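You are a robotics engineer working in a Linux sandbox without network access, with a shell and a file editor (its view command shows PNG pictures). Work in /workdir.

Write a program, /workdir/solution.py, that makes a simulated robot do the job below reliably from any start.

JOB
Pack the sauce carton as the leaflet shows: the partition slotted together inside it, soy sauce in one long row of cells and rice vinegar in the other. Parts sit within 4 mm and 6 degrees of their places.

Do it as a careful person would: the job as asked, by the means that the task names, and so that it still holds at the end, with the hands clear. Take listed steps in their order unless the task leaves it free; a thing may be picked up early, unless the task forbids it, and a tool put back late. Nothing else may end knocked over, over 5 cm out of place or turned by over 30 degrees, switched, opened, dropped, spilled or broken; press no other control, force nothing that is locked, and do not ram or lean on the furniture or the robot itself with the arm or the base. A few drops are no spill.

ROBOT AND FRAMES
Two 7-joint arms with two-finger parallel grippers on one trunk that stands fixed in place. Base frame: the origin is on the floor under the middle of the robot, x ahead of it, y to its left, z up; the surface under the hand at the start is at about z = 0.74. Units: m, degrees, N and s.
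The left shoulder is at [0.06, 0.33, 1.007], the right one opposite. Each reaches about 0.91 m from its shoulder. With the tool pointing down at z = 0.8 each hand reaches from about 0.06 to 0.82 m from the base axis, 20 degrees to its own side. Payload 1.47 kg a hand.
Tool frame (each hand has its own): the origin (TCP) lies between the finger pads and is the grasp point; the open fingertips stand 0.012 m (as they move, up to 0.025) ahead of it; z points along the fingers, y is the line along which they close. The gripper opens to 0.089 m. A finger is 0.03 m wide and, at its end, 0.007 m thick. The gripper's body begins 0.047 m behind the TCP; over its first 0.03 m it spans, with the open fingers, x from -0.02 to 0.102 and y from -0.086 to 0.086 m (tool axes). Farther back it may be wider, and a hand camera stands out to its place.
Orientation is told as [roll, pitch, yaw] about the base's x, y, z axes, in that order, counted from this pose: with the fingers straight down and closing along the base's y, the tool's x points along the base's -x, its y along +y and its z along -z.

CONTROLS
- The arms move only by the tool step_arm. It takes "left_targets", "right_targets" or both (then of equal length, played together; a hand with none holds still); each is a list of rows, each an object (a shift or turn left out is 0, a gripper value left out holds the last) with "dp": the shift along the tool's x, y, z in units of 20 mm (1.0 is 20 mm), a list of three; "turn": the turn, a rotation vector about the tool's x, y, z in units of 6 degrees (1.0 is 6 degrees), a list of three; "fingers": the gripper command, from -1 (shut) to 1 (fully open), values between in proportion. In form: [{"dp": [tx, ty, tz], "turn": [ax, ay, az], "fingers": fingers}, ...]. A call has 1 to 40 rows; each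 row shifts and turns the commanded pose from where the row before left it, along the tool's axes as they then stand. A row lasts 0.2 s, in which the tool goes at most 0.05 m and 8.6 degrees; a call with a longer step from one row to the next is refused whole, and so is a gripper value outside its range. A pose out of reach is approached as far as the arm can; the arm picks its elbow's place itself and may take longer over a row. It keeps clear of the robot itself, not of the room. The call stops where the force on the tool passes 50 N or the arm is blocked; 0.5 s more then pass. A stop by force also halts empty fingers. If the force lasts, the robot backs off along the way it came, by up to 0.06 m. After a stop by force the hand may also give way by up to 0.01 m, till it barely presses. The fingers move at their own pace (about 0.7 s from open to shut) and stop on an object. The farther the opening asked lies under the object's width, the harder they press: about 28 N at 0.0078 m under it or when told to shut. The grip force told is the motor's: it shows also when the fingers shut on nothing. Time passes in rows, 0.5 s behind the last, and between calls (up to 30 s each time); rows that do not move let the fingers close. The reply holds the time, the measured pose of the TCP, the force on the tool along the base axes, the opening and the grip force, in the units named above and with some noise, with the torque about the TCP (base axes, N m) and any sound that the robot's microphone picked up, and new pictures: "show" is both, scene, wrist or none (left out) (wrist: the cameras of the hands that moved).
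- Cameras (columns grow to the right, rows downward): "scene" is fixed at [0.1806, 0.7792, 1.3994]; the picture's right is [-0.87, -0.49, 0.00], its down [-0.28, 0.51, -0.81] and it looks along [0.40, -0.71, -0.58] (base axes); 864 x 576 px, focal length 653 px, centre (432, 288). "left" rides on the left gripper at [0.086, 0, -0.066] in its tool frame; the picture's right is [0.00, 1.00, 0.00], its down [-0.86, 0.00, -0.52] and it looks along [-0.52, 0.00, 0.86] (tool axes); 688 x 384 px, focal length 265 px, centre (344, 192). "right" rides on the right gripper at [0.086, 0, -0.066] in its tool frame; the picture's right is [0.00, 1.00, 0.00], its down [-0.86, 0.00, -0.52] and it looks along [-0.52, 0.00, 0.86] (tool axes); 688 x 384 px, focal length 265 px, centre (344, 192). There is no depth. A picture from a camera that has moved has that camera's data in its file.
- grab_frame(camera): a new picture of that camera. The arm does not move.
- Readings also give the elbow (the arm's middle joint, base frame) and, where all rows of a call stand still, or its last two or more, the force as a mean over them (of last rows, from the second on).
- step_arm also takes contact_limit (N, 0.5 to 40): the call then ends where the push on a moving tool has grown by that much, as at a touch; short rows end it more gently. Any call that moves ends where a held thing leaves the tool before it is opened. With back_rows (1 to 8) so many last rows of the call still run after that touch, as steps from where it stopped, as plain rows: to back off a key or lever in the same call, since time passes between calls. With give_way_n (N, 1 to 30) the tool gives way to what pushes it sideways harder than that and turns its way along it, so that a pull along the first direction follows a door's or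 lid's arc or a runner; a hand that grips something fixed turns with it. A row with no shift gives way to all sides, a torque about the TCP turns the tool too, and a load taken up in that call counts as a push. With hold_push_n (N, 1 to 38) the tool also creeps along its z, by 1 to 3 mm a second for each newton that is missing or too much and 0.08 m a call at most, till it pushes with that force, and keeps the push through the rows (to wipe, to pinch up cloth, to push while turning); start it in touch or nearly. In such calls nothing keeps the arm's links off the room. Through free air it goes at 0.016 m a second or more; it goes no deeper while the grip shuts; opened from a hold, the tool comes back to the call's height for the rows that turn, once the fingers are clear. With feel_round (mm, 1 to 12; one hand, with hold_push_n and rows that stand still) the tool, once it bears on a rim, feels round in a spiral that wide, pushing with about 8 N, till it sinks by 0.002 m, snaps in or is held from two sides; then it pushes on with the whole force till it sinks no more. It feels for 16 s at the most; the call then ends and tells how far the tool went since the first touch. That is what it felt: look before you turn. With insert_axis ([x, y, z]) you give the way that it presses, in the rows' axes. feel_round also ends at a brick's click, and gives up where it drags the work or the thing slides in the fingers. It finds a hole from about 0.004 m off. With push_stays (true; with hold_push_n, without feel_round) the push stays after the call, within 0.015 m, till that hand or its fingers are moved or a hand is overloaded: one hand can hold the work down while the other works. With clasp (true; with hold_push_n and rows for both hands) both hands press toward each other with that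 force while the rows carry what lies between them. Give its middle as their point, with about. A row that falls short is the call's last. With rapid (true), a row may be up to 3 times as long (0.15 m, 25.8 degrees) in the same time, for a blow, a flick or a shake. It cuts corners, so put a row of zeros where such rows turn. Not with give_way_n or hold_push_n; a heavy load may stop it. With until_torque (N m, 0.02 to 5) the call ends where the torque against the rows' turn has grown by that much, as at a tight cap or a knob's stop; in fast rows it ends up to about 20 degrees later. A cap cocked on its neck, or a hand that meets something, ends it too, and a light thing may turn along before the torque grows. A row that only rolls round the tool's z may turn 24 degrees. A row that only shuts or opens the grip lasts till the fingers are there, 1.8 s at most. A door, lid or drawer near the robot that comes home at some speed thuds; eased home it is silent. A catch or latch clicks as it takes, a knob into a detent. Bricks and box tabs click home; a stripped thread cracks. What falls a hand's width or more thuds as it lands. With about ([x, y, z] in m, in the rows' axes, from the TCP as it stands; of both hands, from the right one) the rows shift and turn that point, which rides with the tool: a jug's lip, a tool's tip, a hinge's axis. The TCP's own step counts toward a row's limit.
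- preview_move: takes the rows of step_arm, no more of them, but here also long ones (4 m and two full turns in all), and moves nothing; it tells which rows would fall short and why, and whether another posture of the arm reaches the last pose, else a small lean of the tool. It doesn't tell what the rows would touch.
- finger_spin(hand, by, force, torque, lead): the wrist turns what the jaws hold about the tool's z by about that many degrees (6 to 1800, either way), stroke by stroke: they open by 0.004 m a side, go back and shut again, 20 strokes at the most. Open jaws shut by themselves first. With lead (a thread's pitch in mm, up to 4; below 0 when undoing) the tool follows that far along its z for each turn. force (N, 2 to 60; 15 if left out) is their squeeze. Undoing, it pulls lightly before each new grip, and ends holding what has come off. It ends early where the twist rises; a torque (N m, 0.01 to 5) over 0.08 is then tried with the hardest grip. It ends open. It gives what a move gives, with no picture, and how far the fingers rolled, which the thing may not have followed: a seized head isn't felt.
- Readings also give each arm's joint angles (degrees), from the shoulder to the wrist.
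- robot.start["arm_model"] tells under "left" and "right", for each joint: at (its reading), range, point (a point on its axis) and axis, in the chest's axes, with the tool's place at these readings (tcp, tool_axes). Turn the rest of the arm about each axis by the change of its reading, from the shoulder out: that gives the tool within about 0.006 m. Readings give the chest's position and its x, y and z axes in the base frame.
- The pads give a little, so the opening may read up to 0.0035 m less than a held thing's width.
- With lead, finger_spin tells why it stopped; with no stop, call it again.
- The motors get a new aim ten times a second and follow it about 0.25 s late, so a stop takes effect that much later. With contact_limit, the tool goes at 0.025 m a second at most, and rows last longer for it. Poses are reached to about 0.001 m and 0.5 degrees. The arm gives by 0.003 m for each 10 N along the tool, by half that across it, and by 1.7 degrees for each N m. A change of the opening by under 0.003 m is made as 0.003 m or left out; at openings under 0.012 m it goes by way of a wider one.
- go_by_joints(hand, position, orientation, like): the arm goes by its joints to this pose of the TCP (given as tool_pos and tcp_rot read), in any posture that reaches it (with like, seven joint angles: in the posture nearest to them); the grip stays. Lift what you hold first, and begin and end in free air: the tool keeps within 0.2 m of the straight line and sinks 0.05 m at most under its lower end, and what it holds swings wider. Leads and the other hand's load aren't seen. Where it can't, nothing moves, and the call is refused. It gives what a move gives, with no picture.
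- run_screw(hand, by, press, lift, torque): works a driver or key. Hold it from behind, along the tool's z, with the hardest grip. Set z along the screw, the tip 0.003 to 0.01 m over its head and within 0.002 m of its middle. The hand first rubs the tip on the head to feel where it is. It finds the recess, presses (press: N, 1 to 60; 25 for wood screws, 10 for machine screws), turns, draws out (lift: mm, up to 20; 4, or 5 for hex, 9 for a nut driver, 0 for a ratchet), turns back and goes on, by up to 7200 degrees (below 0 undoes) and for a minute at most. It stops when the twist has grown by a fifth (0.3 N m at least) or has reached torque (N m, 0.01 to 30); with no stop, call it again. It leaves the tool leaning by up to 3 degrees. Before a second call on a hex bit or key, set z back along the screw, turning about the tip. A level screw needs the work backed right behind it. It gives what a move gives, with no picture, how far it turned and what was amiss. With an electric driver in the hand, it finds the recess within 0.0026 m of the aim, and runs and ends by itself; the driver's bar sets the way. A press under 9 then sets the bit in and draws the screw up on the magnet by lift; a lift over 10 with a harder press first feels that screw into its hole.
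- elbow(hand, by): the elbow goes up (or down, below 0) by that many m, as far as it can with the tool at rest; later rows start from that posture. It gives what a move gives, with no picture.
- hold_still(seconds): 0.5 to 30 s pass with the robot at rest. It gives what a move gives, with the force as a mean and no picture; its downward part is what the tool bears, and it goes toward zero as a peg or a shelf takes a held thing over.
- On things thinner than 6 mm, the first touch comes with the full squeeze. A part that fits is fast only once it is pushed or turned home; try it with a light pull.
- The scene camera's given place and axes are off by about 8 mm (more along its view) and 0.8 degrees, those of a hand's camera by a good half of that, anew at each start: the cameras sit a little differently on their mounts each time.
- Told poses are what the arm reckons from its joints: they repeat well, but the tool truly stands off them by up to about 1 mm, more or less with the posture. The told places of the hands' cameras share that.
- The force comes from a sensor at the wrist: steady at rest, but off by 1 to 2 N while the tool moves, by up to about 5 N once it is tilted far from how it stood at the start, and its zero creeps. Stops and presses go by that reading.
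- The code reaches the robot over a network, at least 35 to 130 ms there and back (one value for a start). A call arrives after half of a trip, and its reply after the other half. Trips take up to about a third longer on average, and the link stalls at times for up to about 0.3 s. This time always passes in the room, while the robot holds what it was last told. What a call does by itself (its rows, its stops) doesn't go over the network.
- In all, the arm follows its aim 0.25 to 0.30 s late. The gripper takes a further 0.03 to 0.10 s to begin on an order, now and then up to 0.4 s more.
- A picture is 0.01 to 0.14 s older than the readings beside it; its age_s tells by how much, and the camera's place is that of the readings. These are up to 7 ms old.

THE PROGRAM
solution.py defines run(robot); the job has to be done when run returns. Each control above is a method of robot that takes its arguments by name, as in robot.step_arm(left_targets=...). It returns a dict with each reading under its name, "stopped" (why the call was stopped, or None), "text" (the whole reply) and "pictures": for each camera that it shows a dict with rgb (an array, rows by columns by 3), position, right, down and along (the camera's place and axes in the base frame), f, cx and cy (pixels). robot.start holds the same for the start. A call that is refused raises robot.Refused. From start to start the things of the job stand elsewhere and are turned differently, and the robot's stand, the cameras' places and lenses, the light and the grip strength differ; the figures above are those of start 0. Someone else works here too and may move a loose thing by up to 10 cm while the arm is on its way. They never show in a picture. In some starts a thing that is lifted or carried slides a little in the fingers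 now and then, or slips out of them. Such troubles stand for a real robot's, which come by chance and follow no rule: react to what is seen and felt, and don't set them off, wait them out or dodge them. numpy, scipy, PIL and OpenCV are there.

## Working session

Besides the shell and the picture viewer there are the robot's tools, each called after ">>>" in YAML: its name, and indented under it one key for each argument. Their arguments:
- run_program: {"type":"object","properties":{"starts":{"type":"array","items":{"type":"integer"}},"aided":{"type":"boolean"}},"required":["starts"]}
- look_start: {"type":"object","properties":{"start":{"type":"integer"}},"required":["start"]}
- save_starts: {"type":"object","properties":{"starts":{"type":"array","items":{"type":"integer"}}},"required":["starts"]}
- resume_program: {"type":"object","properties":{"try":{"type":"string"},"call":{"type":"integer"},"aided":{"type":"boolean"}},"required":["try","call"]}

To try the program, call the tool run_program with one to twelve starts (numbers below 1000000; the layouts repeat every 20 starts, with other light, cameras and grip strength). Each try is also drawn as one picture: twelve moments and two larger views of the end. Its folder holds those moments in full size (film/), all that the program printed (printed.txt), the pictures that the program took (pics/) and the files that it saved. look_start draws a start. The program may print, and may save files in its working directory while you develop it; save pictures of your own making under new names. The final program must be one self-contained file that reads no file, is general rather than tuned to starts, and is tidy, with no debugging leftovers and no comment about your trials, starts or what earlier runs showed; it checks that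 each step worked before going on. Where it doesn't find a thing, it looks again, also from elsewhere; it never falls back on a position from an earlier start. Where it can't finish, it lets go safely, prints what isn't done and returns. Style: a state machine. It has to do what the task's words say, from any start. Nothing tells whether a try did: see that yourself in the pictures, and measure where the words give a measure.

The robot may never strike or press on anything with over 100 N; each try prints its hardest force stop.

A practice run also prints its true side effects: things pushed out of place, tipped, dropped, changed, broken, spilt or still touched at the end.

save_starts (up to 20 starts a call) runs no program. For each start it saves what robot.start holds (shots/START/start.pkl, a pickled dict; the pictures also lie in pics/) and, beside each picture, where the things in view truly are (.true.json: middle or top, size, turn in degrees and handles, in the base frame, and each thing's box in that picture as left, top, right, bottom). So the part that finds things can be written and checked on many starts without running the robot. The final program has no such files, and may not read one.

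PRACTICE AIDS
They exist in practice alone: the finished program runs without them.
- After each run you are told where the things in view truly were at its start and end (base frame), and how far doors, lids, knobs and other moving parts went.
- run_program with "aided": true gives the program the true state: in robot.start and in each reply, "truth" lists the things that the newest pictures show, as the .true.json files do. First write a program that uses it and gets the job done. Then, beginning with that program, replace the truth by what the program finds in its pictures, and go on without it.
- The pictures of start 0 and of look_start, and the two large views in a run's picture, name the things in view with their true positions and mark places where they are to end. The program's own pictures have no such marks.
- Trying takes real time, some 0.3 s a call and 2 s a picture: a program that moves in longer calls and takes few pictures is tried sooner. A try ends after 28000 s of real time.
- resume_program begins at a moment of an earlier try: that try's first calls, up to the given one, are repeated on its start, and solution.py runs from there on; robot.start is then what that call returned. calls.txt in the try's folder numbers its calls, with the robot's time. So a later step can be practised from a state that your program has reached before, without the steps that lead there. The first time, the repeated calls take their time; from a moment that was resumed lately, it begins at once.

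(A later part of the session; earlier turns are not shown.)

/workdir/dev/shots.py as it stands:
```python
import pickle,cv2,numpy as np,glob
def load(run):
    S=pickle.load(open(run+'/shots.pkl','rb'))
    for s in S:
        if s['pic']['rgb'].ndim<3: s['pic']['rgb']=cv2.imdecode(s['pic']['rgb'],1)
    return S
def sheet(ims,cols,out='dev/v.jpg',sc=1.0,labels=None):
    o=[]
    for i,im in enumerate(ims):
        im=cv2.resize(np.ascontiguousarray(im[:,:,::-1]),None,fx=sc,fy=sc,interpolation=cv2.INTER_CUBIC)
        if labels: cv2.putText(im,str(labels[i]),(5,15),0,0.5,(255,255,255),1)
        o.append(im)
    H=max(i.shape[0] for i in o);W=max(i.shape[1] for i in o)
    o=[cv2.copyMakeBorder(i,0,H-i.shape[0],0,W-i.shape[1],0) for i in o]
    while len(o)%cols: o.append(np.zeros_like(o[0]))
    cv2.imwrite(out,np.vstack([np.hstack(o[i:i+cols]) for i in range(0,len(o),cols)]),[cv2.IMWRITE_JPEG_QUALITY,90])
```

>>> run_program:
  starts: [241,242,243,244,245,246,247,248,249,250,251,252]

```text
start 241: the program ran to its end; ended at 814 s after 455 calls; force stops 0; side effects: none; picture: runs/046_start241/film.png
truly, at the start (base frame, m): open sauce carton middle [0.627, 0.09, 0.773], turned 77.0 degrees; long partition strip middle [0.562, 0.368, 0.795], turned -92.0 degrees; short partition strip middle [0.5, 0.311, 0.795], turned -92.0 degrees; short partition strip middle [0.629, 0.424, 0.795], turned -92.0 degrees; short partition strip middle [0.449, 0.429, 0.795], turned -92.0 degrees; soy sauce bottle middle [0.482, -0.005, 0.815], turned 28.0 degrees; soy sauce bottle middle [0.472, -0.266, 0.815], turned -9.0 degrees; soy sauce bottle middle [0.593, -0.191, 0.815], turned 25.0 degrees; soy sauce bottle middle [0.415, -0.407,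 0.815], turned 141.0 degrees; rice vinegar bottle middle [0.563, -0.108, 0.815], turned 3.0 degrees; rice vinegar bottle middle [0.818, -0.315, 0.815], turned 178.0 degrees; rice vinegar bottle middle [0.661, -0.271, 0.815], turned 98.0 degrees; rice vinegar bottle middle [0.71, -0.144, 0.815], turned 57.0 degrees; strip holder middle [0.537, 0.368, 0.753], turned -92.0 degrees
truly, at the end (base frame, m): open sauce carton middle [0.628, 0.091, 0.773], turned 77.0 degrees; long partition strip middle [0.628, 0.092, 0.789], turned 77.0 degrees; short partition strip middle [0.628, 0.091, 0.789], turned 168.0 degrees; short partition strip middle [0.615, 0.037, 0.789], turned 168.0 degrees; short partition strip middle [0.64, 0.147, 0.789], turned 167.0 degrees; soy sauce bottle middle [0.673, 0.167, 0.819], turned 29.0 degrees; soy sauce bottle middle [0.649, 0.06, 0.819], turned 15.0 degrees; soy sauce bottle middle [0.662, 0.113, 0.819], turned 47.0 degrees; soy sauce bottle middle [0.636, 0.006, 0.819], turned -176.0 degrees; rice vinegar bottle middle [0.618, 0.18, 0.819], turned 22.0 degrees; rice vinegar bottle middle [0.581, 0.016, 0.819], turned -150.0 degrees; rice vinegar bottle middle [0.594, 0.07, 0.819], turned 133.0 degrees; rice vinegar bottle middle [0.607, 0.126, 0.819], turned 81.0 degrees; strip holder middle [0.536, 0.368, 0.753], turned -91.0 degrees
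PICK: the left arm did not get to its pose: stopped in row 6 (left hand): the held thing left the tool; the commanded pose is now the measured one
CARRY: the right arm did not get to its pose: stopped in row 11 (right hand): the held thing left the tool; the commanded pose is now the measured one
The carton is packed.

start 242: the program ran to its end; ended at 655 s after 373 calls; force stops 0; side effects: none; picture: runs/046_start242/film.png
truly, at the start (base frame, m): open sauce carton middle [0.39, -0.095, 0.773], turned -143.0 degrees; long partition strip middle [0.522, 0.23, 0.795], turned -75.0 degrees; short partition strip middle [0.478, 0.158, 0.795], turned -75.0 degrees; short partition strip middle [0.569, 0.302, 0.795], turned -75.0 degrees; short partition strip middle [0.395, 0.256, 0.795], turned -75.0 degrees; soy sauce bottle middle [0.565, -0.191, 0.815], turned 21.0 degrees; soy sauce bottle middle [0.518, -0.344, 0.815], turned -7.0 degrees; soy sauce bottle middle [0.353, -0.499, 0.815], turned -174.0 degrees; soy sauce bottle middle [0.41, -0.327, 0.815], turned -170.0 degrees; rice vinegar bottle middle [0.651, -0.332, 0.815], turned -94.0 degrees; rice vinegar bottle middle [0.427, -0.526, 0.815], turned -91.0 degrees; rice vinegar bottle middle [0.571, -0.49, 0.815], turned 61.0 degrees; rice vinegar bottle middle [0.296, -0.343, 0.815], turned 146.0 degrees; strip holder middle [0.497, 0.223, 0.753], turned -75.0 degrees; leaflet middle [0.795, -0.084, 0.873], turned -92.0 degrees
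truly, at the end (base frame, m): open sauce carton middle [0.387, -0.099, 0.773], turned -143.0 degrees; long partition strip middle [0.386, -0.099, 0.789], turned 37.0 degrees; short partition strip middle [0.386, -0.099, 0.789], turned -53.0 degrees; short partition strip middle [0.431, -0.065, 0.789], turned -53.0 degrees; short partition strip middle [0.341, -0.132, 0.789], turned -54.0 degrees; soy sauce bottle middle [0.471, -0.07, 0.819], turned 39.0 degrees; soy sauce bottle middle [0.381, -0.138, 0.819], turned 25.0 degrees; soy sauce bottle middle [0.336, -0.172, 0.819], turned -114.0 degrees; soy sauce bottle middle [0.426, -0.105, 0.819], turned -139.0 degrees; rice vinegar bottle middle [0.392, -0.059, 0.819], turned -58.0 degrees; rice vinegar bottle middle [0.347, -0.093, 0.819], turned -23.0 degrees; rice vinegar bottle middle [0.301, -0.127, 0.819], turned 118.0 degrees; rice vinegar bottle middle [0.436, -0.024, 0.819], turned -172.0 degrees
The carton is packed.

start 243: the program ran to its end; ended at 778 s after 439 calls; force stops 0; side effects: none; picture: runs/046_start243/film.png
truly, at the start (base frame, m): open sauce carton middle [0.593, 0.008, 0.773], turned -100.0 degrees; long partition strip middle [0.56, 0.354, 0.795], turned -67.0 degrees; short partition strip middle [0.527, 0.277, 0.795], turned -67.0 degrees; short partition strip middle [0.597, 0.432, 0.795], turned -67.0 degrees; short partition strip middle [0.431, 0.363, 0.795], turned -67.0 degrees; soy sauce bottle middle [0.396, -0.247, 0.815], turned 0.0 degrees; soy sauce bottle middle [0.764, -0.321, 0.815], turned 154.0 degrees; soy sauce bottle middle [0.465, -0.124, 0.815], turned 106.0 degrees; soy sauce bottle middle [0.446, -0.33, 0.815], turned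 -109.0 degrees; rice vinegar bottle middle [0.71, -0.464, 0.815], turned -9.0 degrees; rice vinegar bottle middle [0.402, 0.004, 0.815], turned -128.0 degrees; rice vinegar bottle middle [0.6, -0.214, 0.815], turned -173.0 degrees; rice vinegar bottle middle [0.451, -0.489, 0.815], turned -136.0 degrees; strip holder middle [0.537, 0.344, 0.753], turned -67.0 degrees
truly, at the end (base frame, m): open sauce carton middle [0.594, 0.011, 0.773], turned -100.0 degrees; long partition strip middle [0.594, 0.012, 0.789], turned -99.0 degrees; short partition strip middle [0.594, 0.012, 0.789], turned -10.0 degrees; short partition strip middle [0.603, 0.067, 0.789], turned -10.0 degrees; short partition strip middle [0.585, -0.043, 0.789], turned -9.0 degrees; soy sauce bottle middle [0.628, 0.034, 0.819], turned 23.0 degrees; soy sauce bottle middle [0.607, -0.076, 0.819], turned 178.0 degrees; soy sauce bottle middle [0.636, 0.092, 0.819], turned 115.0 degrees; soy sauce bottle middle [0.618, -0.021, 0.819], turned -83.0 degrees; rice vinegar bottle middle [0.563, -0.011, 0.819], turned 40.0 degrees; rice vinegar bottle middle [0.581, 0.099, 0.819], turned -133.0 degrees; rice vinegar bottle middle [0.571, 0.044, 0.819], turned -149.0 degrees; rice vinegar bottle middle [0.551, -0.065, 0.819], turned -86.0 degrees; strip holder middle [0.537, 0.344, 0.753], turned -67.0 degrees
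CARRY: the right arm did not get to its pose: stopped in row 10 (right hand): the held thing left the tool; the commanded pose is now the measured one
PICK: the right arm did not get to its pose: stopped in row 6 (right hand): the held thing left the tool; the commanded pose is now the measured one
CARRY: the right arm did not get to its pose: stopped in row 15 (right hand): the held thing left the tool; the commanded pose is now the measured one
The carton is packed.

start 244: the program ran to its end; ended at 558 s after 316 calls; force stops 0; side effects: none; picture: runs/046_start244/film.png
truly, at the start (base frame, m): open sauce carton middle [0.578, 0.069, 0.773], turned -90.0 degrees; long partition strip middle [0.576, 0.372, 0.795], turned -82.0 degrees; short partition strip middle [0.525, 0.307, 0.795], turned -82.0 degrees; short partition strip middle [0.633, 0.438, 0.795], turned -82.0 degrees; short partition strip middle [0.454, 0.414, 0.795], turned -82.0 degrees; soy sauce bottle middle [0.444, 0.006, 0.815], turned 115.0 degrees; soy sauce bottle middle [0.702, -0.224, 0.815], turned -2.0 degrees; soy sauce bottle middle [0.516, -0.166, 0.815], turned 119.0 degrees; soy sauce bottle middle [0.61, -0.134, 0.815], turned 41.0 degrees; rice vinegar bottle middle [0.869, -0.349, 0.815], turned -131.0 degrees; rice vinegar bottle middle [0.702, 0.023, 0.815], turned 142.0 degrees; rice vinegar bottle middle [0.432, -0.085, 0.815], turned 142.0 degrees; rice vinegar bottle middle [0.716, -0.076, 0.815], turned 145.0 degrees; strip holder middle [0.552, 0.369, 0.753], turned -82.0 degrees
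truly, at the end (base frame, m): open sauce carton middle [0.579, 0.073, 0.773], turned -90.0 degrees; long partition strip middle [0.579, 0.073, 0.789], turned 90.0 degrees; short partition strip middle [0.579, 0.073, 0.789], turned 0.0 degrees; short partition strip middle [0.579, 0.129, 0.789], turned -180.0 degrees; short partition strip middle [0.578, 0.017, 0.789], turned 180.0 degrees; soy sauce bottle middle [0.607, 0.157, 0.819], turned 115.0 degrees; soy sauce bottle middle [0.606, -0.012, 0.819], turned 18.0 degrees; soy sauce bottle middle [0.607, 0.044, 0.819], turned 133.0 degrees; soy sauce bottle middle [0.607, 0.101, 0.819], turned 59.0 degrees; rice vinegar bottle middle [0.549, -0.011, 0.819], turned -97.0 degrees; rice vinegar bottle middle [0.551, 0.157, 0.819], turned 157.0 degrees; rice vinegar bottle middle [0.55, 0.046, 0.819], turned 146.0 degrees; rice vinegar bottle middle [0.55, 0.101, 0.819], turned 166.0 degrees; strip holder middle [0.552, 0.369, 0.753], turned -82.0 degrees
The carton is packed.

start 245: the program ran to its end; ended at 904 s after 492 calls; force stops 0; side effects: none; picture: runs/046_start245/film.png
truly, at the start (base frame, m): open sauce carton middle [0.656, 0.025, 0.773], turned -11.0 degrees; long partition strip middle [0.645, 0.254, 0.795], turned -87.0 degrees; short partition strip middle [0.588, 0.193, 0.795], turned -87.0 degrees; short partition strip middle [0.707, 0.315, 0.795], turned -87.0 degrees; short partition strip middle [0.527, 0.306, 0.795], turned -87.0 degrees; soy sauce bottle middle [0.675, -0.556, 0.815], turned 150.0 degrees; soy sauce bottle middle [0.491, -0.511, 0.815], turned 140.0 degrees; soy sauce bottle middle [0.89, -0.286, 0.815], turned 138.0 degrees; soy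 sauce bottle middle [0.471, 0.013, 0.815], turned 143.0 degrees; rice vinegar bottle middle [0.729, -0.323, 0.815], turned 137.0 degrees; rice vinegar bottle middle [0.538, -0.333, 0.815], turned -112.0 degrees; rice vinegar bottle middle [0.655, -0.13, 0.815], turned 27.0 degrees; rice vinegar bottle middle [0.637, -0.306, 0.815], turned -48.0 degrees; strip holder middle [0.62, 0.252, 0.753], turned -87.0 degrees
truly, at the end (base frame, m): open sauce carton middle [0.63, 0.03, 0.773], turned -10.0 degrees; long partition strip middle [0.63, 0.03, 0.789], turned -10.0 degrees; short partition strip middle [0.63, 0.03, 0.789], turned -101.0 degrees; short partition strip middle [0.575, 0.04, 0.789], turned 78.0 degrees; short partition strip middle [0.685, 0.02, 0.789], turned -101.0 degrees; soy sauce bottle middle [0.553, 0.074, 0.819], turned -149.0 degrees; soy sauce bottle middle [0.607, 0.063, 0.819], turned -161.0 degrees; soy sauce bottle middle [0.663, 0.054, 0.819], turned 167.0 degrees; soy sauce bottle middle [0.719, 0.041, 0.819], turned 130.0 degrees; rice vinegar bottle middle [0.596, 0.007, 0.819], turned 168.0 degrees; rice vinegar bottle middle [0.541, 0.017, 0.819], turned -76.0 degrees; rice vinegar bottle middle [0.708, -0.014, 0.819], turned 35.0 degrees; rice vinegar bottle middle [0.653, -0.002, 0.819], turned -21.0 degrees
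PICK: the right arm did not get to its pose: stopped in row 6 (right hand): the held thing left the tool; the commanded pose is now the measured one
CARRY: the right arm did not get to its pose: stopped in row 5 (right hand): the held thing left the tool; the commanded pose is now the measured one
The carton is packed.

start 246: the program ran to its end; ended at 548 s after 314 calls; force stops 0; side effects: none; picture: runs/046_start246/film.png
truly, at the start (base frame, m): open sauce carton middle [0.473, -0.037, 0.773], turned -1.0 degrees; long partition strip middle [0.54, 0.362, 0.795], turned -88.0 degrees; short partition strip middle [0.482, 0.302, 0.795], turned -88.0 degrees; short partition strip middle [0.603, 0.422, 0.795], turned -88.0 degrees; short partition strip middle [0.423, 0.416, 0.795], turned -88.0 degrees; soy sauce bottle middle [0.378, 0.163, 0.815], turned -126.0 degrees; soy sauce bottle middle [0.589, -0.318, 0.815], turned -21.0 degrees; soy sauce bottle middle [0.423, -0.45, 0.815], turned 169.0 degrees; soy sauce bottle middle [0.547, -0.181, 0.815], turned -70.0 degrees; rice vinegar bottle middle [0.387, -0.16, 0.815], turned -109.0 degrees; rice vinegar bottle middle [0.643, 0.073, 0.815], turned 175.0 degrees; rice vinegar bottle middle [0.647, -0.178, 0.815], turned -86.0 degrees; rice vinegar bottle middle [0.521, -0.429, 0.815], turned -89.0 degrees; strip holder middle [0.515, 0.361, 0.753], turned -88.0 degrees; leaflet middle [0.832, 0.01, 0.873], turned -86.0 degrees
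truly, at the end (base frame, m): open sauce carton middle [0.47, -0.037, 0.773], turned -1.0 degrees; long partition strip middle [0.471, -0.037, 0.789], turned 179.0 degrees; short partition strip middle [0.47, -0.037, 0.789], turned -89.0 degrees; short partition strip middle [0.414, -0.036, 0.789], turned 89.0 degrees; short partition strip middle [0.526, -0.038, 0.789], turned 89.0 degrees; soy sauce bottle middle [0.497, -0.009, 0.819], turned -147.0 degrees; soy sauce bottle middle [0.442, -0.008, 0.819], turned 18.0 degrees; soy sauce bottle middle [0.386, -0.008, 0.819], turned -128.0 degrees; soy sauce bottle middle [0.554, -0.01, 0.819], turned -54.0 degrees; rice vinegar bottle middle [0.552, -0.065, 0.819], turned -109.0 degrees; rice vinegar bottle middle [0.498, -0.066, 0.819], turned 172.0 degrees; rice vinegar bottle middle [0.442, -0.064, 0.819], turned -66.0 degrees; rice vinegar bottle middle [0.385, -0.063, 0.819], turned -37.0 degrees; strip holder middle [0.515, 0.361, 0.753], turned -88.0 degrees
The carton is packed.

start 247: the program ran to its end; ended at 551 s after 316 calls; force stops 0; side effects: none; picture: runs/046_start247/film.png
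truly, at the start (base frame, m): open sauce carton middle [0.536, 0.033, 0.773], turned -66.0 degrees; long partition strip middle [0.445, 0.366, 0.795], turned -98.0 degrees; short partition strip middle [0.378, 0.317, 0.795], turned -98.0 degrees; short partition strip middle [0.518, 0.414, 0.795], turned -98.0 degrees; short partition strip middle [0.339, 0.439, 0.795], turned -98.0 degrees; soy sauce bottle middle [0.625, -0.192, 0.815], turned 80.0 degrees; soy sauce bottle middle [0.324, -0.256, 0.815], turned -1.0 degrees; soy sauce bottle middle [0.356, -0.402, 0.815], turned -53.0 degrees; soy sauce bottle middle [0.387, 0.085, 0.815], turned 161.0 degrees; rice vinegar bottle middle [0.532, -0.206, 0.815], turned -24.0 degrees; rice vinegar bottle middle [0.36, 0.003, 0.815], turned 139.0 degrees; rice vinegar bottle middle [0.597, -0.296, 0.815], turned -36.0 degrees; rice vinegar bottle middle [0.386, -0.137, 0.815], turned -35.0 degrees; strip holder middle [0.42, 0.369, 0.753], turned -98.0 degrees
truly, at the end (base frame, m): open sauce carton middle [0.534, 0.035, 0.773], turned -65.0 degrees; long partition strip middle [0.534, 0.035, 0.789], turned 115.0 degrees; short partition strip middle [0.534, 0.035, 0.789], turned -154.0 degrees; short partition strip middle [0.558, -0.015, 0.789], turned -155.0 degrees; short partition strip middle [0.51, 0.085, 0.789], turned -155.0 degrees; soy sauce bottle middle [0.547, 0.073, 0.819], turned 105.0 degrees; soy sauce bottle middle [0.57, 0.022, 0.819], turned 18.0 degrees; soy sauce bottle middle [0.594, -0.029, 0.819], turned -10.0 degrees; soy sauce bottle middle [0.524, 0.124, 0.819], turned 154.0 degrees; rice vinegar bottle middle [0.52, -0.002, 0.819], turned -3.0 degrees; rice vinegar bottle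 middle [0.471, 0.101, 0.819], turned 138.0 degrees; rice vinegar bottle middle [0.544, -0.053, 0.819], turned -11.0 degrees; rice vinegar bottle middle [0.496, 0.05, 0.819], turned -25.0 degrees; strip holder middle [0.42, 0.369, 0.753], turned -98.0 degrees
The carton is packed.

start 248: the program ran to its end; ended at 233 s after 98 calls; force stops 0; side effects: none; picture: runs/046_start248/film.png
truly, at the start (base frame, m): open sauce carton middle [0.542, -0.072, 0.773], turned -77.0 degrees; long partition strip middle [0.591, 0.228, 0.795], turned -100.0 degrees; short partition strip middle [0.522, 0.182, 0.795], turned -100.0 degrees; short partition strip middle [0.665, 0.274, 0.795], turned -100.0 degrees; short partition strip middle [0.488, 0.305, 0.795], turned -100.0 degrees; soy sauce bottle middle [0.723, -0.102, 0.815], turned -109.0 degrees; soy sauce bottle middle [0.466, -0.517, 0.815], turned 161.0 degrees; soy sauce bottle middle [0.554, -0.478, 0.815], turned 138.0 degrees; soy sauce bottle middle [0.768, -0.187, 0.815], turned -7.0 degrees; rice vinegar bottle middle [0.655, -0.241, 0.815], turned -175.0 degrees; rice vinegar bottle middle [0.545, -0.316, 0.815], turned -59.0 degrees; rice vinegar bottle middle [0.646, -0.495, 0.815], turned 158.0 degrees; rice vinegar bottle middle [0.717, -0.362, 0.815], turned 17.0 degrees; strip holder middle [0.567, 0.233, 0.753], turned -100.0 degrees
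truly, at the end (base frame, m): open sauce carton middle [0.542, -0.072, 0.773], turned -77.0 degrees; long partition strip middle [0.591, 0.228, 0.795], turned -100.0 degrees; short partition strip middle [0.522, 0.182, 0.795], turned -100.0 degrees; short partition strip middle [0.665, 0.274, 0.795], turned -100.0 degrees; short partition strip middle [0.488, 0.305, 0.795], turned -100.0 degrees; soy sauce bottle middle [0.723, -0.102, 0.815], turned -109.0 degrees; soy sauce bottle middle [0.466, -0.517, 0.815], turned 161.0 degrees; soy sauce bottle middle [0.554, -0.478, 0.815], turned 138.0 degrees; soy sauce bottle middle [0.768, -0.187, 0.815], turned -7.0 degrees; rice vinegar bottle middle [0.655, -0.241, 0.815], turned -175.0 degrees; rice vinegar bottle middle [0.545, -0.316, 0.815], turned -59.0 degrees; rice vinegar bottle middle [0.646, -0.495, 0.815], turned 158.0 degrees; rice vinegar bottle middle [0.717, -0.362, 0.815], turned 17.0 degrees
Not done: the carton was not found; 1 x long strip not packed; 3 x short strip not packed; 4 x soy sauce bottle not packed; 4 x rice vinegar bottle not packed

start 249: the program ran to its end; ended at 548 s after 327 calls; force stops 0; side effects: none; picture: runs/046_start249/film.png
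truly, at the start (base frame, m): open sauce carton middle [0.399, 0.05, 0.773], turned -155.0 degrees; long partition strip middle [0.39, 0.315, 0.795], turned -79.0 degrees; short partition strip middle [0.342, 0.246, 0.795], turned -79.0 degrees; short partition strip middle [0.442, 0.384, 0.795], turned -79.0 degrees; short partition strip middle [0.266, 0.35, 0.795], turned -79.0 degrees; soy sauce bottle middle [0.522, -0.292, 0.815], turned -47.0 degrees; soy sauce bottle middle [0.245, -0.412, 0.815], turned 154.0 degrees; soy sauce bottle middle [0.276, -0.097, 0.815], turned -2.0 degrees; soy sauce bottle middle [0.439, -0.213, 0.815], turned 64.0 degrees; rice vinegar bottle middle [0.432, -0.295, 0.815], turned 32.0 degrees; rice vinegar bottle middle [0.299, -0.226, 0.815], turned 1.0 degrees; rice vinegar bottle middle [0.39, -0.464, 0.815], turned -112.0 degrees; rice vinegar bottle middle [0.628, -0.257, 0.815], turned -170.0 degrees; leaflet middle [0.681, 0.088, 0.873], turned -82.0 degrees; strip holder middle [0.365, 0.31, 0.753], turned -79.0 degrees
truly, at the end (base frame, m): open sauce carton middle [0.395, 0.047, 0.773], turned -155.0 degrees; long partition strip middle [0.395, 0.046, 0.789], turned 26.0 degrees; short partition strip middle [0.395, 0.047, 0.789], turned -67.0 degrees; short partition strip middle [0.445, 0.07, 0.789], turned 116.0 degrees; short partition strip middle [0.344, 0.022, 0.789], turned 115.0 degrees; soy sauce bottle middle [0.382, 0.01, 0.819], turned -5.0 degrees; soy sauce bottle middle [0.332, -0.014, 0.819], turned -133.0 degrees; soy sauce bottle middle [0.484, 0.058, 0.819], turned -7.0 degrees; soy sauce bottle middle [0.432, 0.035, 0.819], turned 91.0 degrees; rice vinegar bottle middle [0.408, 0.086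, 0.819], turned 77.0 degrees; rice vinegar bottle middle [0.459, 0.109, 0.819], turned 25.0 degrees; rice vinegar bottle middle [0.307, 0.037, 0.819], turned -33.0 degrees; rice vinegar bottle middle [0.358, 0.06, 0.819], turned -124.0 degrees; strip holder middle [0.365, 0.31, 0.753], turned -79.0 degrees
The carton is packed.

start 250: the program ran to its end; ended at 601 s after 339 calls; force stops 0; side effects: none; picture: runs/046_start250/film.png
truly, at the start (base frame, m): open sauce carton middle [0.405, 0.112, 0.773], turned 175.0 degrees; long partition strip middle [0.424, 0.389, 0.795], turned -80.0 degrees; short partition strip middle [0.375, 0.322, 0.795], turned -80.0 degrees; short partition strip middle [0.478, 0.458, 0.795], turned -80.0 degrees; short partition strip middle [0.301, 0.427, 0.795], turned -80.0 degrees; soy sauce bottle middle [0.536, -0.031, 0.815], turned -8.0 degrees; soy sauce bottle middle [0.736, -0.14, 0.815], turned -139.0 degrees; soy sauce bottle middle [0.399, -0.252, 0.815], turned -151.0 degrees; soy sauce bottle middle [0.53, -0.146, 0.815], turned -106.0 degrees; rice vinegar bottle middle [0.418, -0.378, 0.815], turned 113.0 degrees; rice vinegar bottle middle [0.305, -0.104, 0.815], turned -45.0 degrees; rice vinegar bottle middle [0.511, -0.281, 0.815], turned 144.0 degrees; rice vinegar bottle middle [0.627, -0.277, 0.815], turned -175.0 degrees; leaflet middle [0.717, 0.13, 0.873], turned -96.0 degrees; strip holder middle [0.399, 0.385, 0.753], turned -80.0 degrees
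truly, at the end (base frame, m): open sauce carton middle [0.401, 0.114, 0.773], turned 175.0 degrees; long partition strip middle [0.402, 0.115, 0.789], turned 175.0 degrees; short partition strip middle [0.402, 0.114, 0.789], turned -95.0 degrees; short partition strip middle [0.347, 0.12, 0.789], turned 85.0 degrees; short partition strip middle [0.458, 0.109, 0.789], turned 86.0 degrees; soy sauce bottle middle [0.489, 0.135, 0.819], turned 8.0 degrees; soy sauce bottle middle [0.32, 0.15, 0.819], turned -124.0 degrees; soy sauce bottle middle [0.376, 0.146, 0.819], turned -107.0 degrees; soy sauce bottle middle [0.432, 0.14, 0.819], turned -77.0 degrees; rice vinegar bottle middle [0.314, 0.095, 0.819], turned -180.0 degrees; rice vinegar bottle middle [0.483, 0.078, 0.819], turned -43.0 degrees; rice vinegar bottle middle [0.426, 0.084, 0.819], turned -174.0 degrees; rice vinegar bottle middle [0.372, 0.089, 0.819], turned -127.0 degrees; strip holder middle [0.399, 0.385, 0.753], turned -80.0 degrees
The carton is packed.

start 251: the program ran to its end; ended at 1066 s after 618 calls; force stops 0; side effects: none; picture: runs/046_start251/film.png
truly, at the start (base frame, m): open sauce carton middle [0.476, -0.026, 0.773], turned 177.0 degrees; long partition strip middle [0.58, 0.234, 0.795], turned -63.0 degrees; short partition strip middle [0.552, 0.155, 0.795], turned -63.0 degrees; short partition strip middle [0.612, 0.315, 0.795], turned -63.0 degrees; short partition strip middle [0.451, 0.234, 0.795], turned -63.0 degrees; soy sauce bottle middle [0.406, -0.332, 0.815], turned -99.0 degrees; soy sauce bottle middle [0.515, -0.405, 0.815], turned -14.0 degrees; soy sauce bottle middle [0.611, -0.335, 0.815], turned 114.0 degrees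; soy sauce bottle middle [0.64, -0.106, 0.815], turned 178.0 degrees; rice vinegar bottle middle [0.445, -0.524, 0.815], turned -21.0 degrees; rice vinegar bottle middle [0.816, -0.41, 0.815], turned -142.0 degrees; rice vinegar bottle middle [0.536, -0.177, 0.815], turned -46.0 degrees; rice vinegar bottle middle [0.603, -0.457, 0.815], turned 84.0 degrees; strip holder middle [0.557, 0.223, 0.753], turned -63.0 degrees
truly, at the end (base frame, m): open sauce carton middle [0.472, -0.025, 0.773], turned 178.0 degrees; long partition strip middle [0.473, -0.025, 0.789], turned -3.0 degrees; short partition strip middle [0.472, -0.025, 0.789], turned -92.0 degrees; short partition strip middle [0.417, -0.023, 0.789], turned -92.0 degrees; short partition strip middle [0.529, -0.028, 0.789], turned -92.0 degrees; soy sauce bottle middle [0.5, 0.003, 0.819], turned -62.0 degrees; soy sauce bottle middle [0.389, 0.006, 0.819], turned 34.0 degrees; soy sauce bottle middle [0.445, 0.004, 0.819], turned 156.0 degrees; soy sauce bottle middle [0.558, 0.0, 0.819], turned -172.0 degrees; rice vinegar bottle middle [0.442, -0.052, 0.819], turned 41.0 degrees; rice vinegar bottle middle [0.385, -0.052, 0.819], turned -76.0 degrees; rice vinegar bottle middle [0.556, -0.058, 0.819], turned -34.0 degrees; rice vinegar bottle middle [0.498, -0.055, 0.819], turned 130.0 degrees
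PICK: the right arm did not get to its pose: stopped in row 6 (right hand): the held thing left the tool; the commanded pose is now the measured one
CARRY: the right arm did not get to its pose: stopped in row 20 (right hand): the held thing left the tool; the commanded pose is now the measured one
INSERT: the rice vinegar bottle does not go down into its place
INSERT: the rice vinegar bottle does not go down into its place
The carton is packed.

start 252: the program ran to its end; ended at 532 s after 319 calls; force stops 0; side effects: none; picture: runs/046_start252/film.png
truly, at the start (base frame, m): open sauce carton middle [0.57, -0.098, 0.773], turned -94.0 degrees; long partition strip middle [0.642, 0.208, 0.795], turned -95.0 degrees; short partition strip middle [0.577, 0.155, 0.795], turned -95.0 degrees; short partition strip middle [0.711, 0.26, 0.795], turned -95.0 degrees; short partition strip middle [0.532, 0.276, 0.795], turned -95.0 degrees; soy sauce bottle middle [0.576, -0.305, 0.815], turned 51.0 degrees; soy sauce bottle middle [0.686, -0.51, 0.815], turned -37.0 degrees; soy sauce bottle middle [0.735, -0.335, 0.815], turned -155.0 degrees; soy sauce bottle middle [0.442, 0.01, 0.815], turned 157.0 degrees; rice vinegar bottle middle [0.693, -0.106, 0.815], turned 54.0 degrees; rice vinegar bottle middle [0.483, -0.485, 0.815], turned -18.0 degrees; rice vinegar bottle middle [0.454, -0.172, 0.815], turned -19.0 degrees; rice vinegar bottle middle [0.581, -0.506, 0.815], turned 38.0 degrees; strip holder middle [0.617, 0.21, 0.753], turned -95.0 degrees
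truly, at the end (base frame, m): open sauce carton middle [0.571, -0.094, 0.773], turned -94.0 degrees; long partition strip middle [0.571, -0.094, 0.789], turned -94.0 degrees; short partition strip middle [0.571, -0.095, 0.789], turned -4.0 degrees; short partition strip middle [0.575, -0.039, 0.789], turned 176.0 degrees; short partition strip middle [0.567, -0.15, 0.789], turned 176.0 degrees; soy sauce bottle middle [0.602, -0.068, 0.819], turned 73.0 degrees; soy sauce bottle middle [0.592, -0.18, 0.819], turned -5.0 degrees; soy sauce bottle middle [0.597, -0.124, 0.819], turned -133.0 degrees; soy sauce bottle middle [0.605, -0.011, 0.819], turned 146.0 degrees; rice vinegar bottle middle [0.548, -0.006, 0.819], turned 68.0 degrees; rice vinegar bottle middle [0.541, -0.12, 0.819], turned 25.0 degrees; rice vinegar bottle middle [0.545, -0.063, 0.819], turned -15.0 degrees; rice vinegar bottle middle [0.537, -0.176, 0.819], turned 74.0 degrees
The carton is packed.
```

```bash
cd /workdir; cat runs/046_start248/log.txt | cut -c1-220; ls runs/046_start248 runs/046_start248/pics | head -30; echo; sed -n 20,80p runs/046_start251/log.txt | cut -c1-220; cat dev/env.py
```

```text
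survey t 39.2 cpu 4.2 shots 0 7 carton (array([ 0.538, -0.067]), -77) {'long': 0, 'short': 0, 'soy': 0, 'vinegar': 0} packed 0 lying 0 twist []  -> EXAMINE
examine t 87.1 cpu 8.4 shots 8 15 carton (array([ 0.542, -0.072]), -77) {'long': 1, 'short': 3, 'soy': 3, 'vinegar': 4} packed 0 lying 0 twist []  -> CHOOSE
choose -> SURVEY t 87.1 []
survey t 128.2 cpu 5.1 shots 16 21 carton (array([ 0.544, -0.076]), -77) {'long': 1, 'short': 3, 'soy': 3, 'vinegar': 4} packed 0 lying 0 twist []  -> EXAMINE
examine t 161.9 cpu 0.3 shots 22 26 carton (array([ 0.544, -0.076]), -77) {'long': 1, 'short': 3, 'soy': 3, 'vinegar': 4} packed 0 lying 0 twist []  -> SURVEY
survey t 191.0 cpu 5.8 shots 27 32 carton (array([ 0.544, -0.076]), -77) {'long': 1, 'short': 3, 'soy': 3, 'vinegar': 4} packed 0 lying 0 twist []  -> EXAMINE
examine t 226.6 cpu 0.3 shots 33 37 carton (array([ 0.544, -0.076]), -77) {'long': 1, 'short': 3, 'soy': 3, 'vinegar': 4} packed 0 lying 0 twist []  -> FINISH
finish -> DONE t 233.0 ['the carton was not found', '1 x long strip not packed', '3 x short strip not packed', '4 x soy sauce bottle not packed', '4 x rice vinegar bottle not packed']
LOWS {}
peak MB 454
runs/046_start248:
calls.txt
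film
film.png
log.txt
pics
printed.txt
shots.pkl
solution.py

runs/046_start248/pics:
000_left.json
000_left.png
000_right.json
000_right.png
000_scene.json
000_scene.png
005_left.json
005_left.png
008_left.json
008_left.png
010_left.json
010_left.png
014_left.json
014_left.png
018_right.json
018_right.png
021_right.json
021_right.png
023_right.json

      stop: stopped in row 6 (right hand): the held thing left the tool; the commanded pose is now the measured one
  !! pick t=372.3 call 221 shot 57: Setback('the right arm did not get to its pose: stopped in row 6 (right hand): the held thing left the tool; the commanded pose is now the measured one') [ 0.515 -0.405  0.93 ]
recover -> SURVEY t 377.2 []
survey t 406.0 cpu 4.2 shots 58 65 carton (array([ 0.472, -0.024]), -2) {'long': 0, 'short': 0, 'soy': 0, 'vinegar': 4} packed 7 lying 0 twist [0, 0, 0]  -> EXAMINE
examine t 425.0 cpu 4.2 shots 66 68 carton (array([ 0.472, -0.025]), -2) {'long': 0, 'short': 0, 'soy': 1, 'vinegar': 4} packed 7 lying 0 twist [0, 0, 0]  -> CHOOSE
soy [ 0.515 -0.404] (-1.5,) right pitch 0 wind 179 t 425.0 call 249 shot 69
     seen [ 0.8 -0.1]  
vinegar [ 0.536 -0.176] (1.5,) right pitch 0 wind 179 t 466.6 call 270 shot 74
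     seen [ 0.3 -0.8]  
vinegar [ 0.604 -0.456] (0.5,) right pitch 0 wind 180 t 495.2 call 289 shot 79
     seen [-1.3 -0.1]  
vinegar [ 0.446 -0.524] (-0.5,) right pitch 0 wind 180 t 526.7 call 308 shot 84
     seen [-0.9  0.3]  
vinegar [ 0.817 -0.409] (-1.5,) right pitch 25 wind 180 t 559.1 call 327 shot 89
      stop: stopped in row 20 (right hand): the held thing left the tool; the commanded pose is now the measured one
       ['heard: thud']
  !! carry t=576.8 call 337 shot 91: Setback('the right arm did not get to its pose: stopped in row 20 (right hand): the held thing left the tool; the commanded pose is now the measured one') [ 0.409 -0.107  1.028]
recover -> SURVEY t 581.9 []
survey t 612.5 cpu 4.0 shots 92 99 carton (array([ 0.473, -0.025]), -2) {'long': 0, 'short': 0, 'soy': 0, 'vinegar': 0} packed 11 lying 0 twist [0, 0, 0]  -> EXAMINE
examine t 630.2 cpu 4.0 shots 100 102 carton (array([ 0.472, -0.025]), -2) {'long': 0, 'short': 0, 'soy': 0, 'vinegar': 1} packed 11 lying 0 twist [0, 0, 0]  -> CHOOSE
vinegar [ 0.436 -0.166] (-1.5,) right pitch 0 wind 179 t 630.2 call 366 shot 103
    carry slide 22.5 tilt 0.0 score 0.84 INSERT shot 106
survey t 703.9 cpu 4.0 shots 107 114 carton (array([ 0.473, -0.025]), -2) {'long': 0, 'short': 0, 'soy': 0, 'vinegar': 1} packed 11 lying 0 twist [0, 0, 0]  -> EXAMINE
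examine t 721.6 cpu 3.8 shots 115 117 carton (array([ 0.472, -0.025]), -2) {'long': 0, 'short': 0, 'soy': 0, 'vinegar': 1} packed 11 lying 0 twist [0, 0, 0]  -> CHOOSE
vinegar [ 0.437 -0.167] (-1.5,) right pitch 0 wind 179 t 721.6 call 412 shot 118
    carry slide 28.7 tilt 0.0 score 0.83 INSERT shot 121
survey t 790.1 cpu 3.9 shots 122 129 carton (array([ 0.473, -0.025]), -2) {'long': 0, 'short': 0, 'soy': 0, 'vinegar': 1} packed 11 lying 0 twist [0, 0, 0]  -> EXAMINE
examine t 809.1 cpu 3.9 shots 130 132 carton (array([ 0.472, -0.025]), -2) {'long': 0, 'short': 0, 'soy': 0, 'vinegar': 1} packed 11 lying 0 twist [0, 0, -1]  -> CHOOSE
vinegar [ 0.436 -0.167] (-1.5,) right pitch 0 wind 179 t 809.1 call 458 shot 133
    blocked 1 shot 136 call 477
    blocked 2 shot 138 call 485
    blocked 3 shot 140 call 493
    blocked 4 shot 142 call 501
  !! insert t=885.3 call 509 shot 144: Setback('the rice vinegar bottle does not go down into its place') [ 0.39  -0.047  0.991]
recover -> CARRY t 888.2 []
    blocked 1 shot 146 call 519
    blocked 2 shot 148 call 527
    blocked 3 shot 150 call 535
    blocked 4 shot 152 call 543
  !! insert t=940.7 call 551 shot 154: Setback('the rice vinegar bottle does not go down into its place') [ 0.39  -0.048  0.991]
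recover -> CARRY t 943.5 []
survey t 990.5 cpu 4.1 shots 157 164 carton (array([ 0.473, -0.025]), -3) {'long': 0, 'short': 0, 'soy': 0, 'vinegar': 1} packed 11 lying 0 twist [0, 0, -1]  -> EXAMINE
examine t 1008.3 cpu 4.1 shots 165 167 carton (array([ 0.472, -0.025]), -2) {'long': 0, 'short': 0, 'soy': 0, 'vinegar': 1} packed 11 lying 0 twist [0, 0, 0]  -> CHOOSE
vinegar [ 0.409 -0.178] (-1.5,) right pitch 0 wind 179 t 1008.3 call 587 shot 168
     seen [-0.8 -0.8]  
inspect [] shot 175
   end long seen [0. 1.] -0.2
   end short seen [ 0.  -1.2] -0.5
   end short seen [ 0.  -0.3] -0.1
   end short seen [-0.  -0.9] -0.5
   end soy seen [0.1 0.1]
   end soy seen [-1.3  1.2]
   end soy seen [0.2 0.1]
   end soy seen [ 0.8 -0.1]
   end vinegar seen [ 0.3 -0.8]
   end vinegar seen [-1.3 -0.1]
   end vinegar seen [-0.9  0.3]
   end vinegar seen [-0.8 -0.8]
finish -> DONE t 1065.5 []
LOWS {"pick.holder": [1.0, 16], "pick.strip": [0.95, 16], "n.strip": [0.1, 26], "grip.strip": [0.92, 29], "carr.rim": [0.86, 19], "chec.rim": [0.61, 88], "chec.strip": [0.95, 25], "pick.cap": [0.75, 46], "n.cap": [0.0, 7
peak MB 365
import sys,pickle,json,glob,time,os
sys.path.insert(0,'/workdir/dev')
from shots import *
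_parts=sorted(glob.glob('/workdir/dev/src/*.py'))
open('/tmp/built.py','w').write(''.join(open(f).read() for f in _parts))
sys.path.insert(0,'/tmp')
from built import *
np.set_printoptions(suppress=True,linewidth=170)
def tframe(t): return upright(np.array(t['centre'])-t['size'][2]/2*UP,t['yaw'])
def tfind(T,name): return [t for t in T if name in t['name']]
RUNS=['runs/007_start1','runs/007_start2']+[f'runs/014_start{n}' for n in range(103,111)]
KIND={'long partition strip':'long','short partition strip':'short','soy sauce bottle':'soy','rice vinegar bottle':'vinegar'}
def tworld(*Ts):
    W=World()
    for T in Ts:
        for t in T:
            if 'carton' in t['name']: W.carton=tframe(t)
            elif 'holder' in t['name']: W.holder=tframe(t)
            elif 'leaflet' in t['name']: W.leaflet=upright(at_height(t['centre'],TABLE),t['yaw'])@upright([0,-0.0965,0])
            elif not any(np.linalg.norm(p.frame.p-tframe(t).p)<0.01 for p in W.parts): W.parts.append(Part(KIND[t['name']],tframe(t)))
    return W
def mvec(m): return np.r_[m.p*1e3,Rotation.from_matrix(m.R).as_rotvec(degrees=True)]
def delta(a,b,per=180): return np.r_[a.to_local(b.p)[:2]*1e3,wrap(b.yaw-a.yaw,per)]
def draw(v,items,gamma=0.6):
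    im=(np.clip((v.rgb/255.)**gamma,0,1)*255).astype(np.uint8); im=cv2.resize(im,None,fx=2,fy=2,interpolation=cv2.INTER_CUBIC)
    for pts,col in items:
        for u in v.project(pts):
            if np.abs(u).max()<3000: cv2.circle(im,tuple(np.rint(u*2+0.5).astype(int)),1,col,-1)
    return im

NOM=Frame(np.array([0.0863,0,-0.066]),Rotation.from_matrix([[0,-0.8549,-0.5188],[1,0,0],[0,-0.5188,0.8549]]).as_matrix())
def mk(s,m=NOM): return View(s['pic'],Frame(s['p'],s['R']),s['w'],m,s['cam'])
def mounts(run,S=None):
    f='/tmp/mount_'+run.replace('/','_')+'.pkl'
    if not os.path.exists(f):
        S=S or load(run); pre=[s for s in S if s['tag'] in('survey','carton','holder')]; W=tworld(*[s['truth'] for s in pre]); M={}
        for cam in ('left','right'):
            m=calibrate([mk(s) for s in pre if s['cam']==cam],[(RIM,W.carton),(HOLDER_TOP,W.holder)],W.hulls())
            m=m[0] if isinstance(m,tuple) else m; M[cam]=(m.p,m.R)
        pickle.dump(M,open(f,'wb'))
    return {k:Frame(*v) for k,v in pickle.load(open(f,'rb')).items()}

class Rb: pass
def layout(n):
    rb=Rb(); rb.start=pickle.load(open(f'shots/{n}/start.pkl','rb')); T=[]
    for m in (n%20,n%20+20):
        for f in glob.glob(f'shots/{m}/pics/*.true.json'): T.append(json.load(open(f))['things'])
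    return rb,tworld(*T)

def real(run):
    S=load(run); M={c:Frame(*[s for s in S if s['cam']==c][-1]['mount']) for c in('left','right')}
    return S,[mk(s,M[s['cam']]) for s in S]

def after(run):
    """the views of the last survey+examine"""
    S,V=real(run); k=len(S)
    while k and S[k-1]['tag'] in('survey','examine'): k-=1
    return S[k:],V[k:]
def fallen(S):
    T={}
    for s in S:
        for t in s['truth']:
            if t['tilt']>4: T[t['name']+str(np.round(t['centre'],2))]=t
    return list(T.values())
def crop(v,c,items=(),h=150,gamma=0.6):
    im=draw(v,items,gamma); x,y=(v.project(c)*2).astype(int)
    return cv2.copyMakeBorder(im,h,h,h,h,0)[y:y+2*h,x:x+2*h]
def state(run):
    S,V=after(run); T=[t for s in S for t in s['truth']]; F=fallen(S)
    W=tworld([t for t in T if t['tilt']<=4])
    return S,V,W,F
STATES=[f'runs/024_start{n}' for n in range(124,136)]
def crop(v,c,items=(),h=150,gamma=0.6):
    im=draw(v,items,gamma); x,y=np.clip((v.project(c)*2).astype(int),0,[im.shape[1]-1,im.shape[0]-1])
    return cv2.copyMakeBorder(im,h,h,h,h,0)[y:y+2*h,x:x+2*h]
BOT=['runs/023_start120','runs/023_start121']+[f'runs/033_start{n}' for n in (152,153,154,155,156,157,158,159,160,163)]
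def bottle_state(run):
    """Packer with the world as the program would have it before take_stock, the views and the fallen truths"""
    S,V=after(run); k=max(i for i in range(len(S)) if i==0 or S[i]['tag']=='survey' and S[i-1]['tag']=='examine'); S,V=S[k:],V[k:]
    T=[t for s in S for t in s['truth']]; W=tworld([t for t in T if t['tilt']<=4]); c=W.carton; W.parts,parts=[],W.parts; W.move_carton(c)
    for p in parts:
        for seat in SEATS:
            if seat.kind==p.kind and gap(seat.frame(W.carton).p,p.frame.p)<0.007: p.seat=seat; W.parts.append(p)
    pk=Packer.__new__(Packer); rb,_=layout(0); pk.arms=[Arm(rb,'left'),Arm(rb,'right')]; pk.world=W; pk.grip=None; pk.rounds=1; pk.rescue=None
    return pk,V,[v for s,v in zip(S,V) if s['tag']=='examine'],fallen(S)
```

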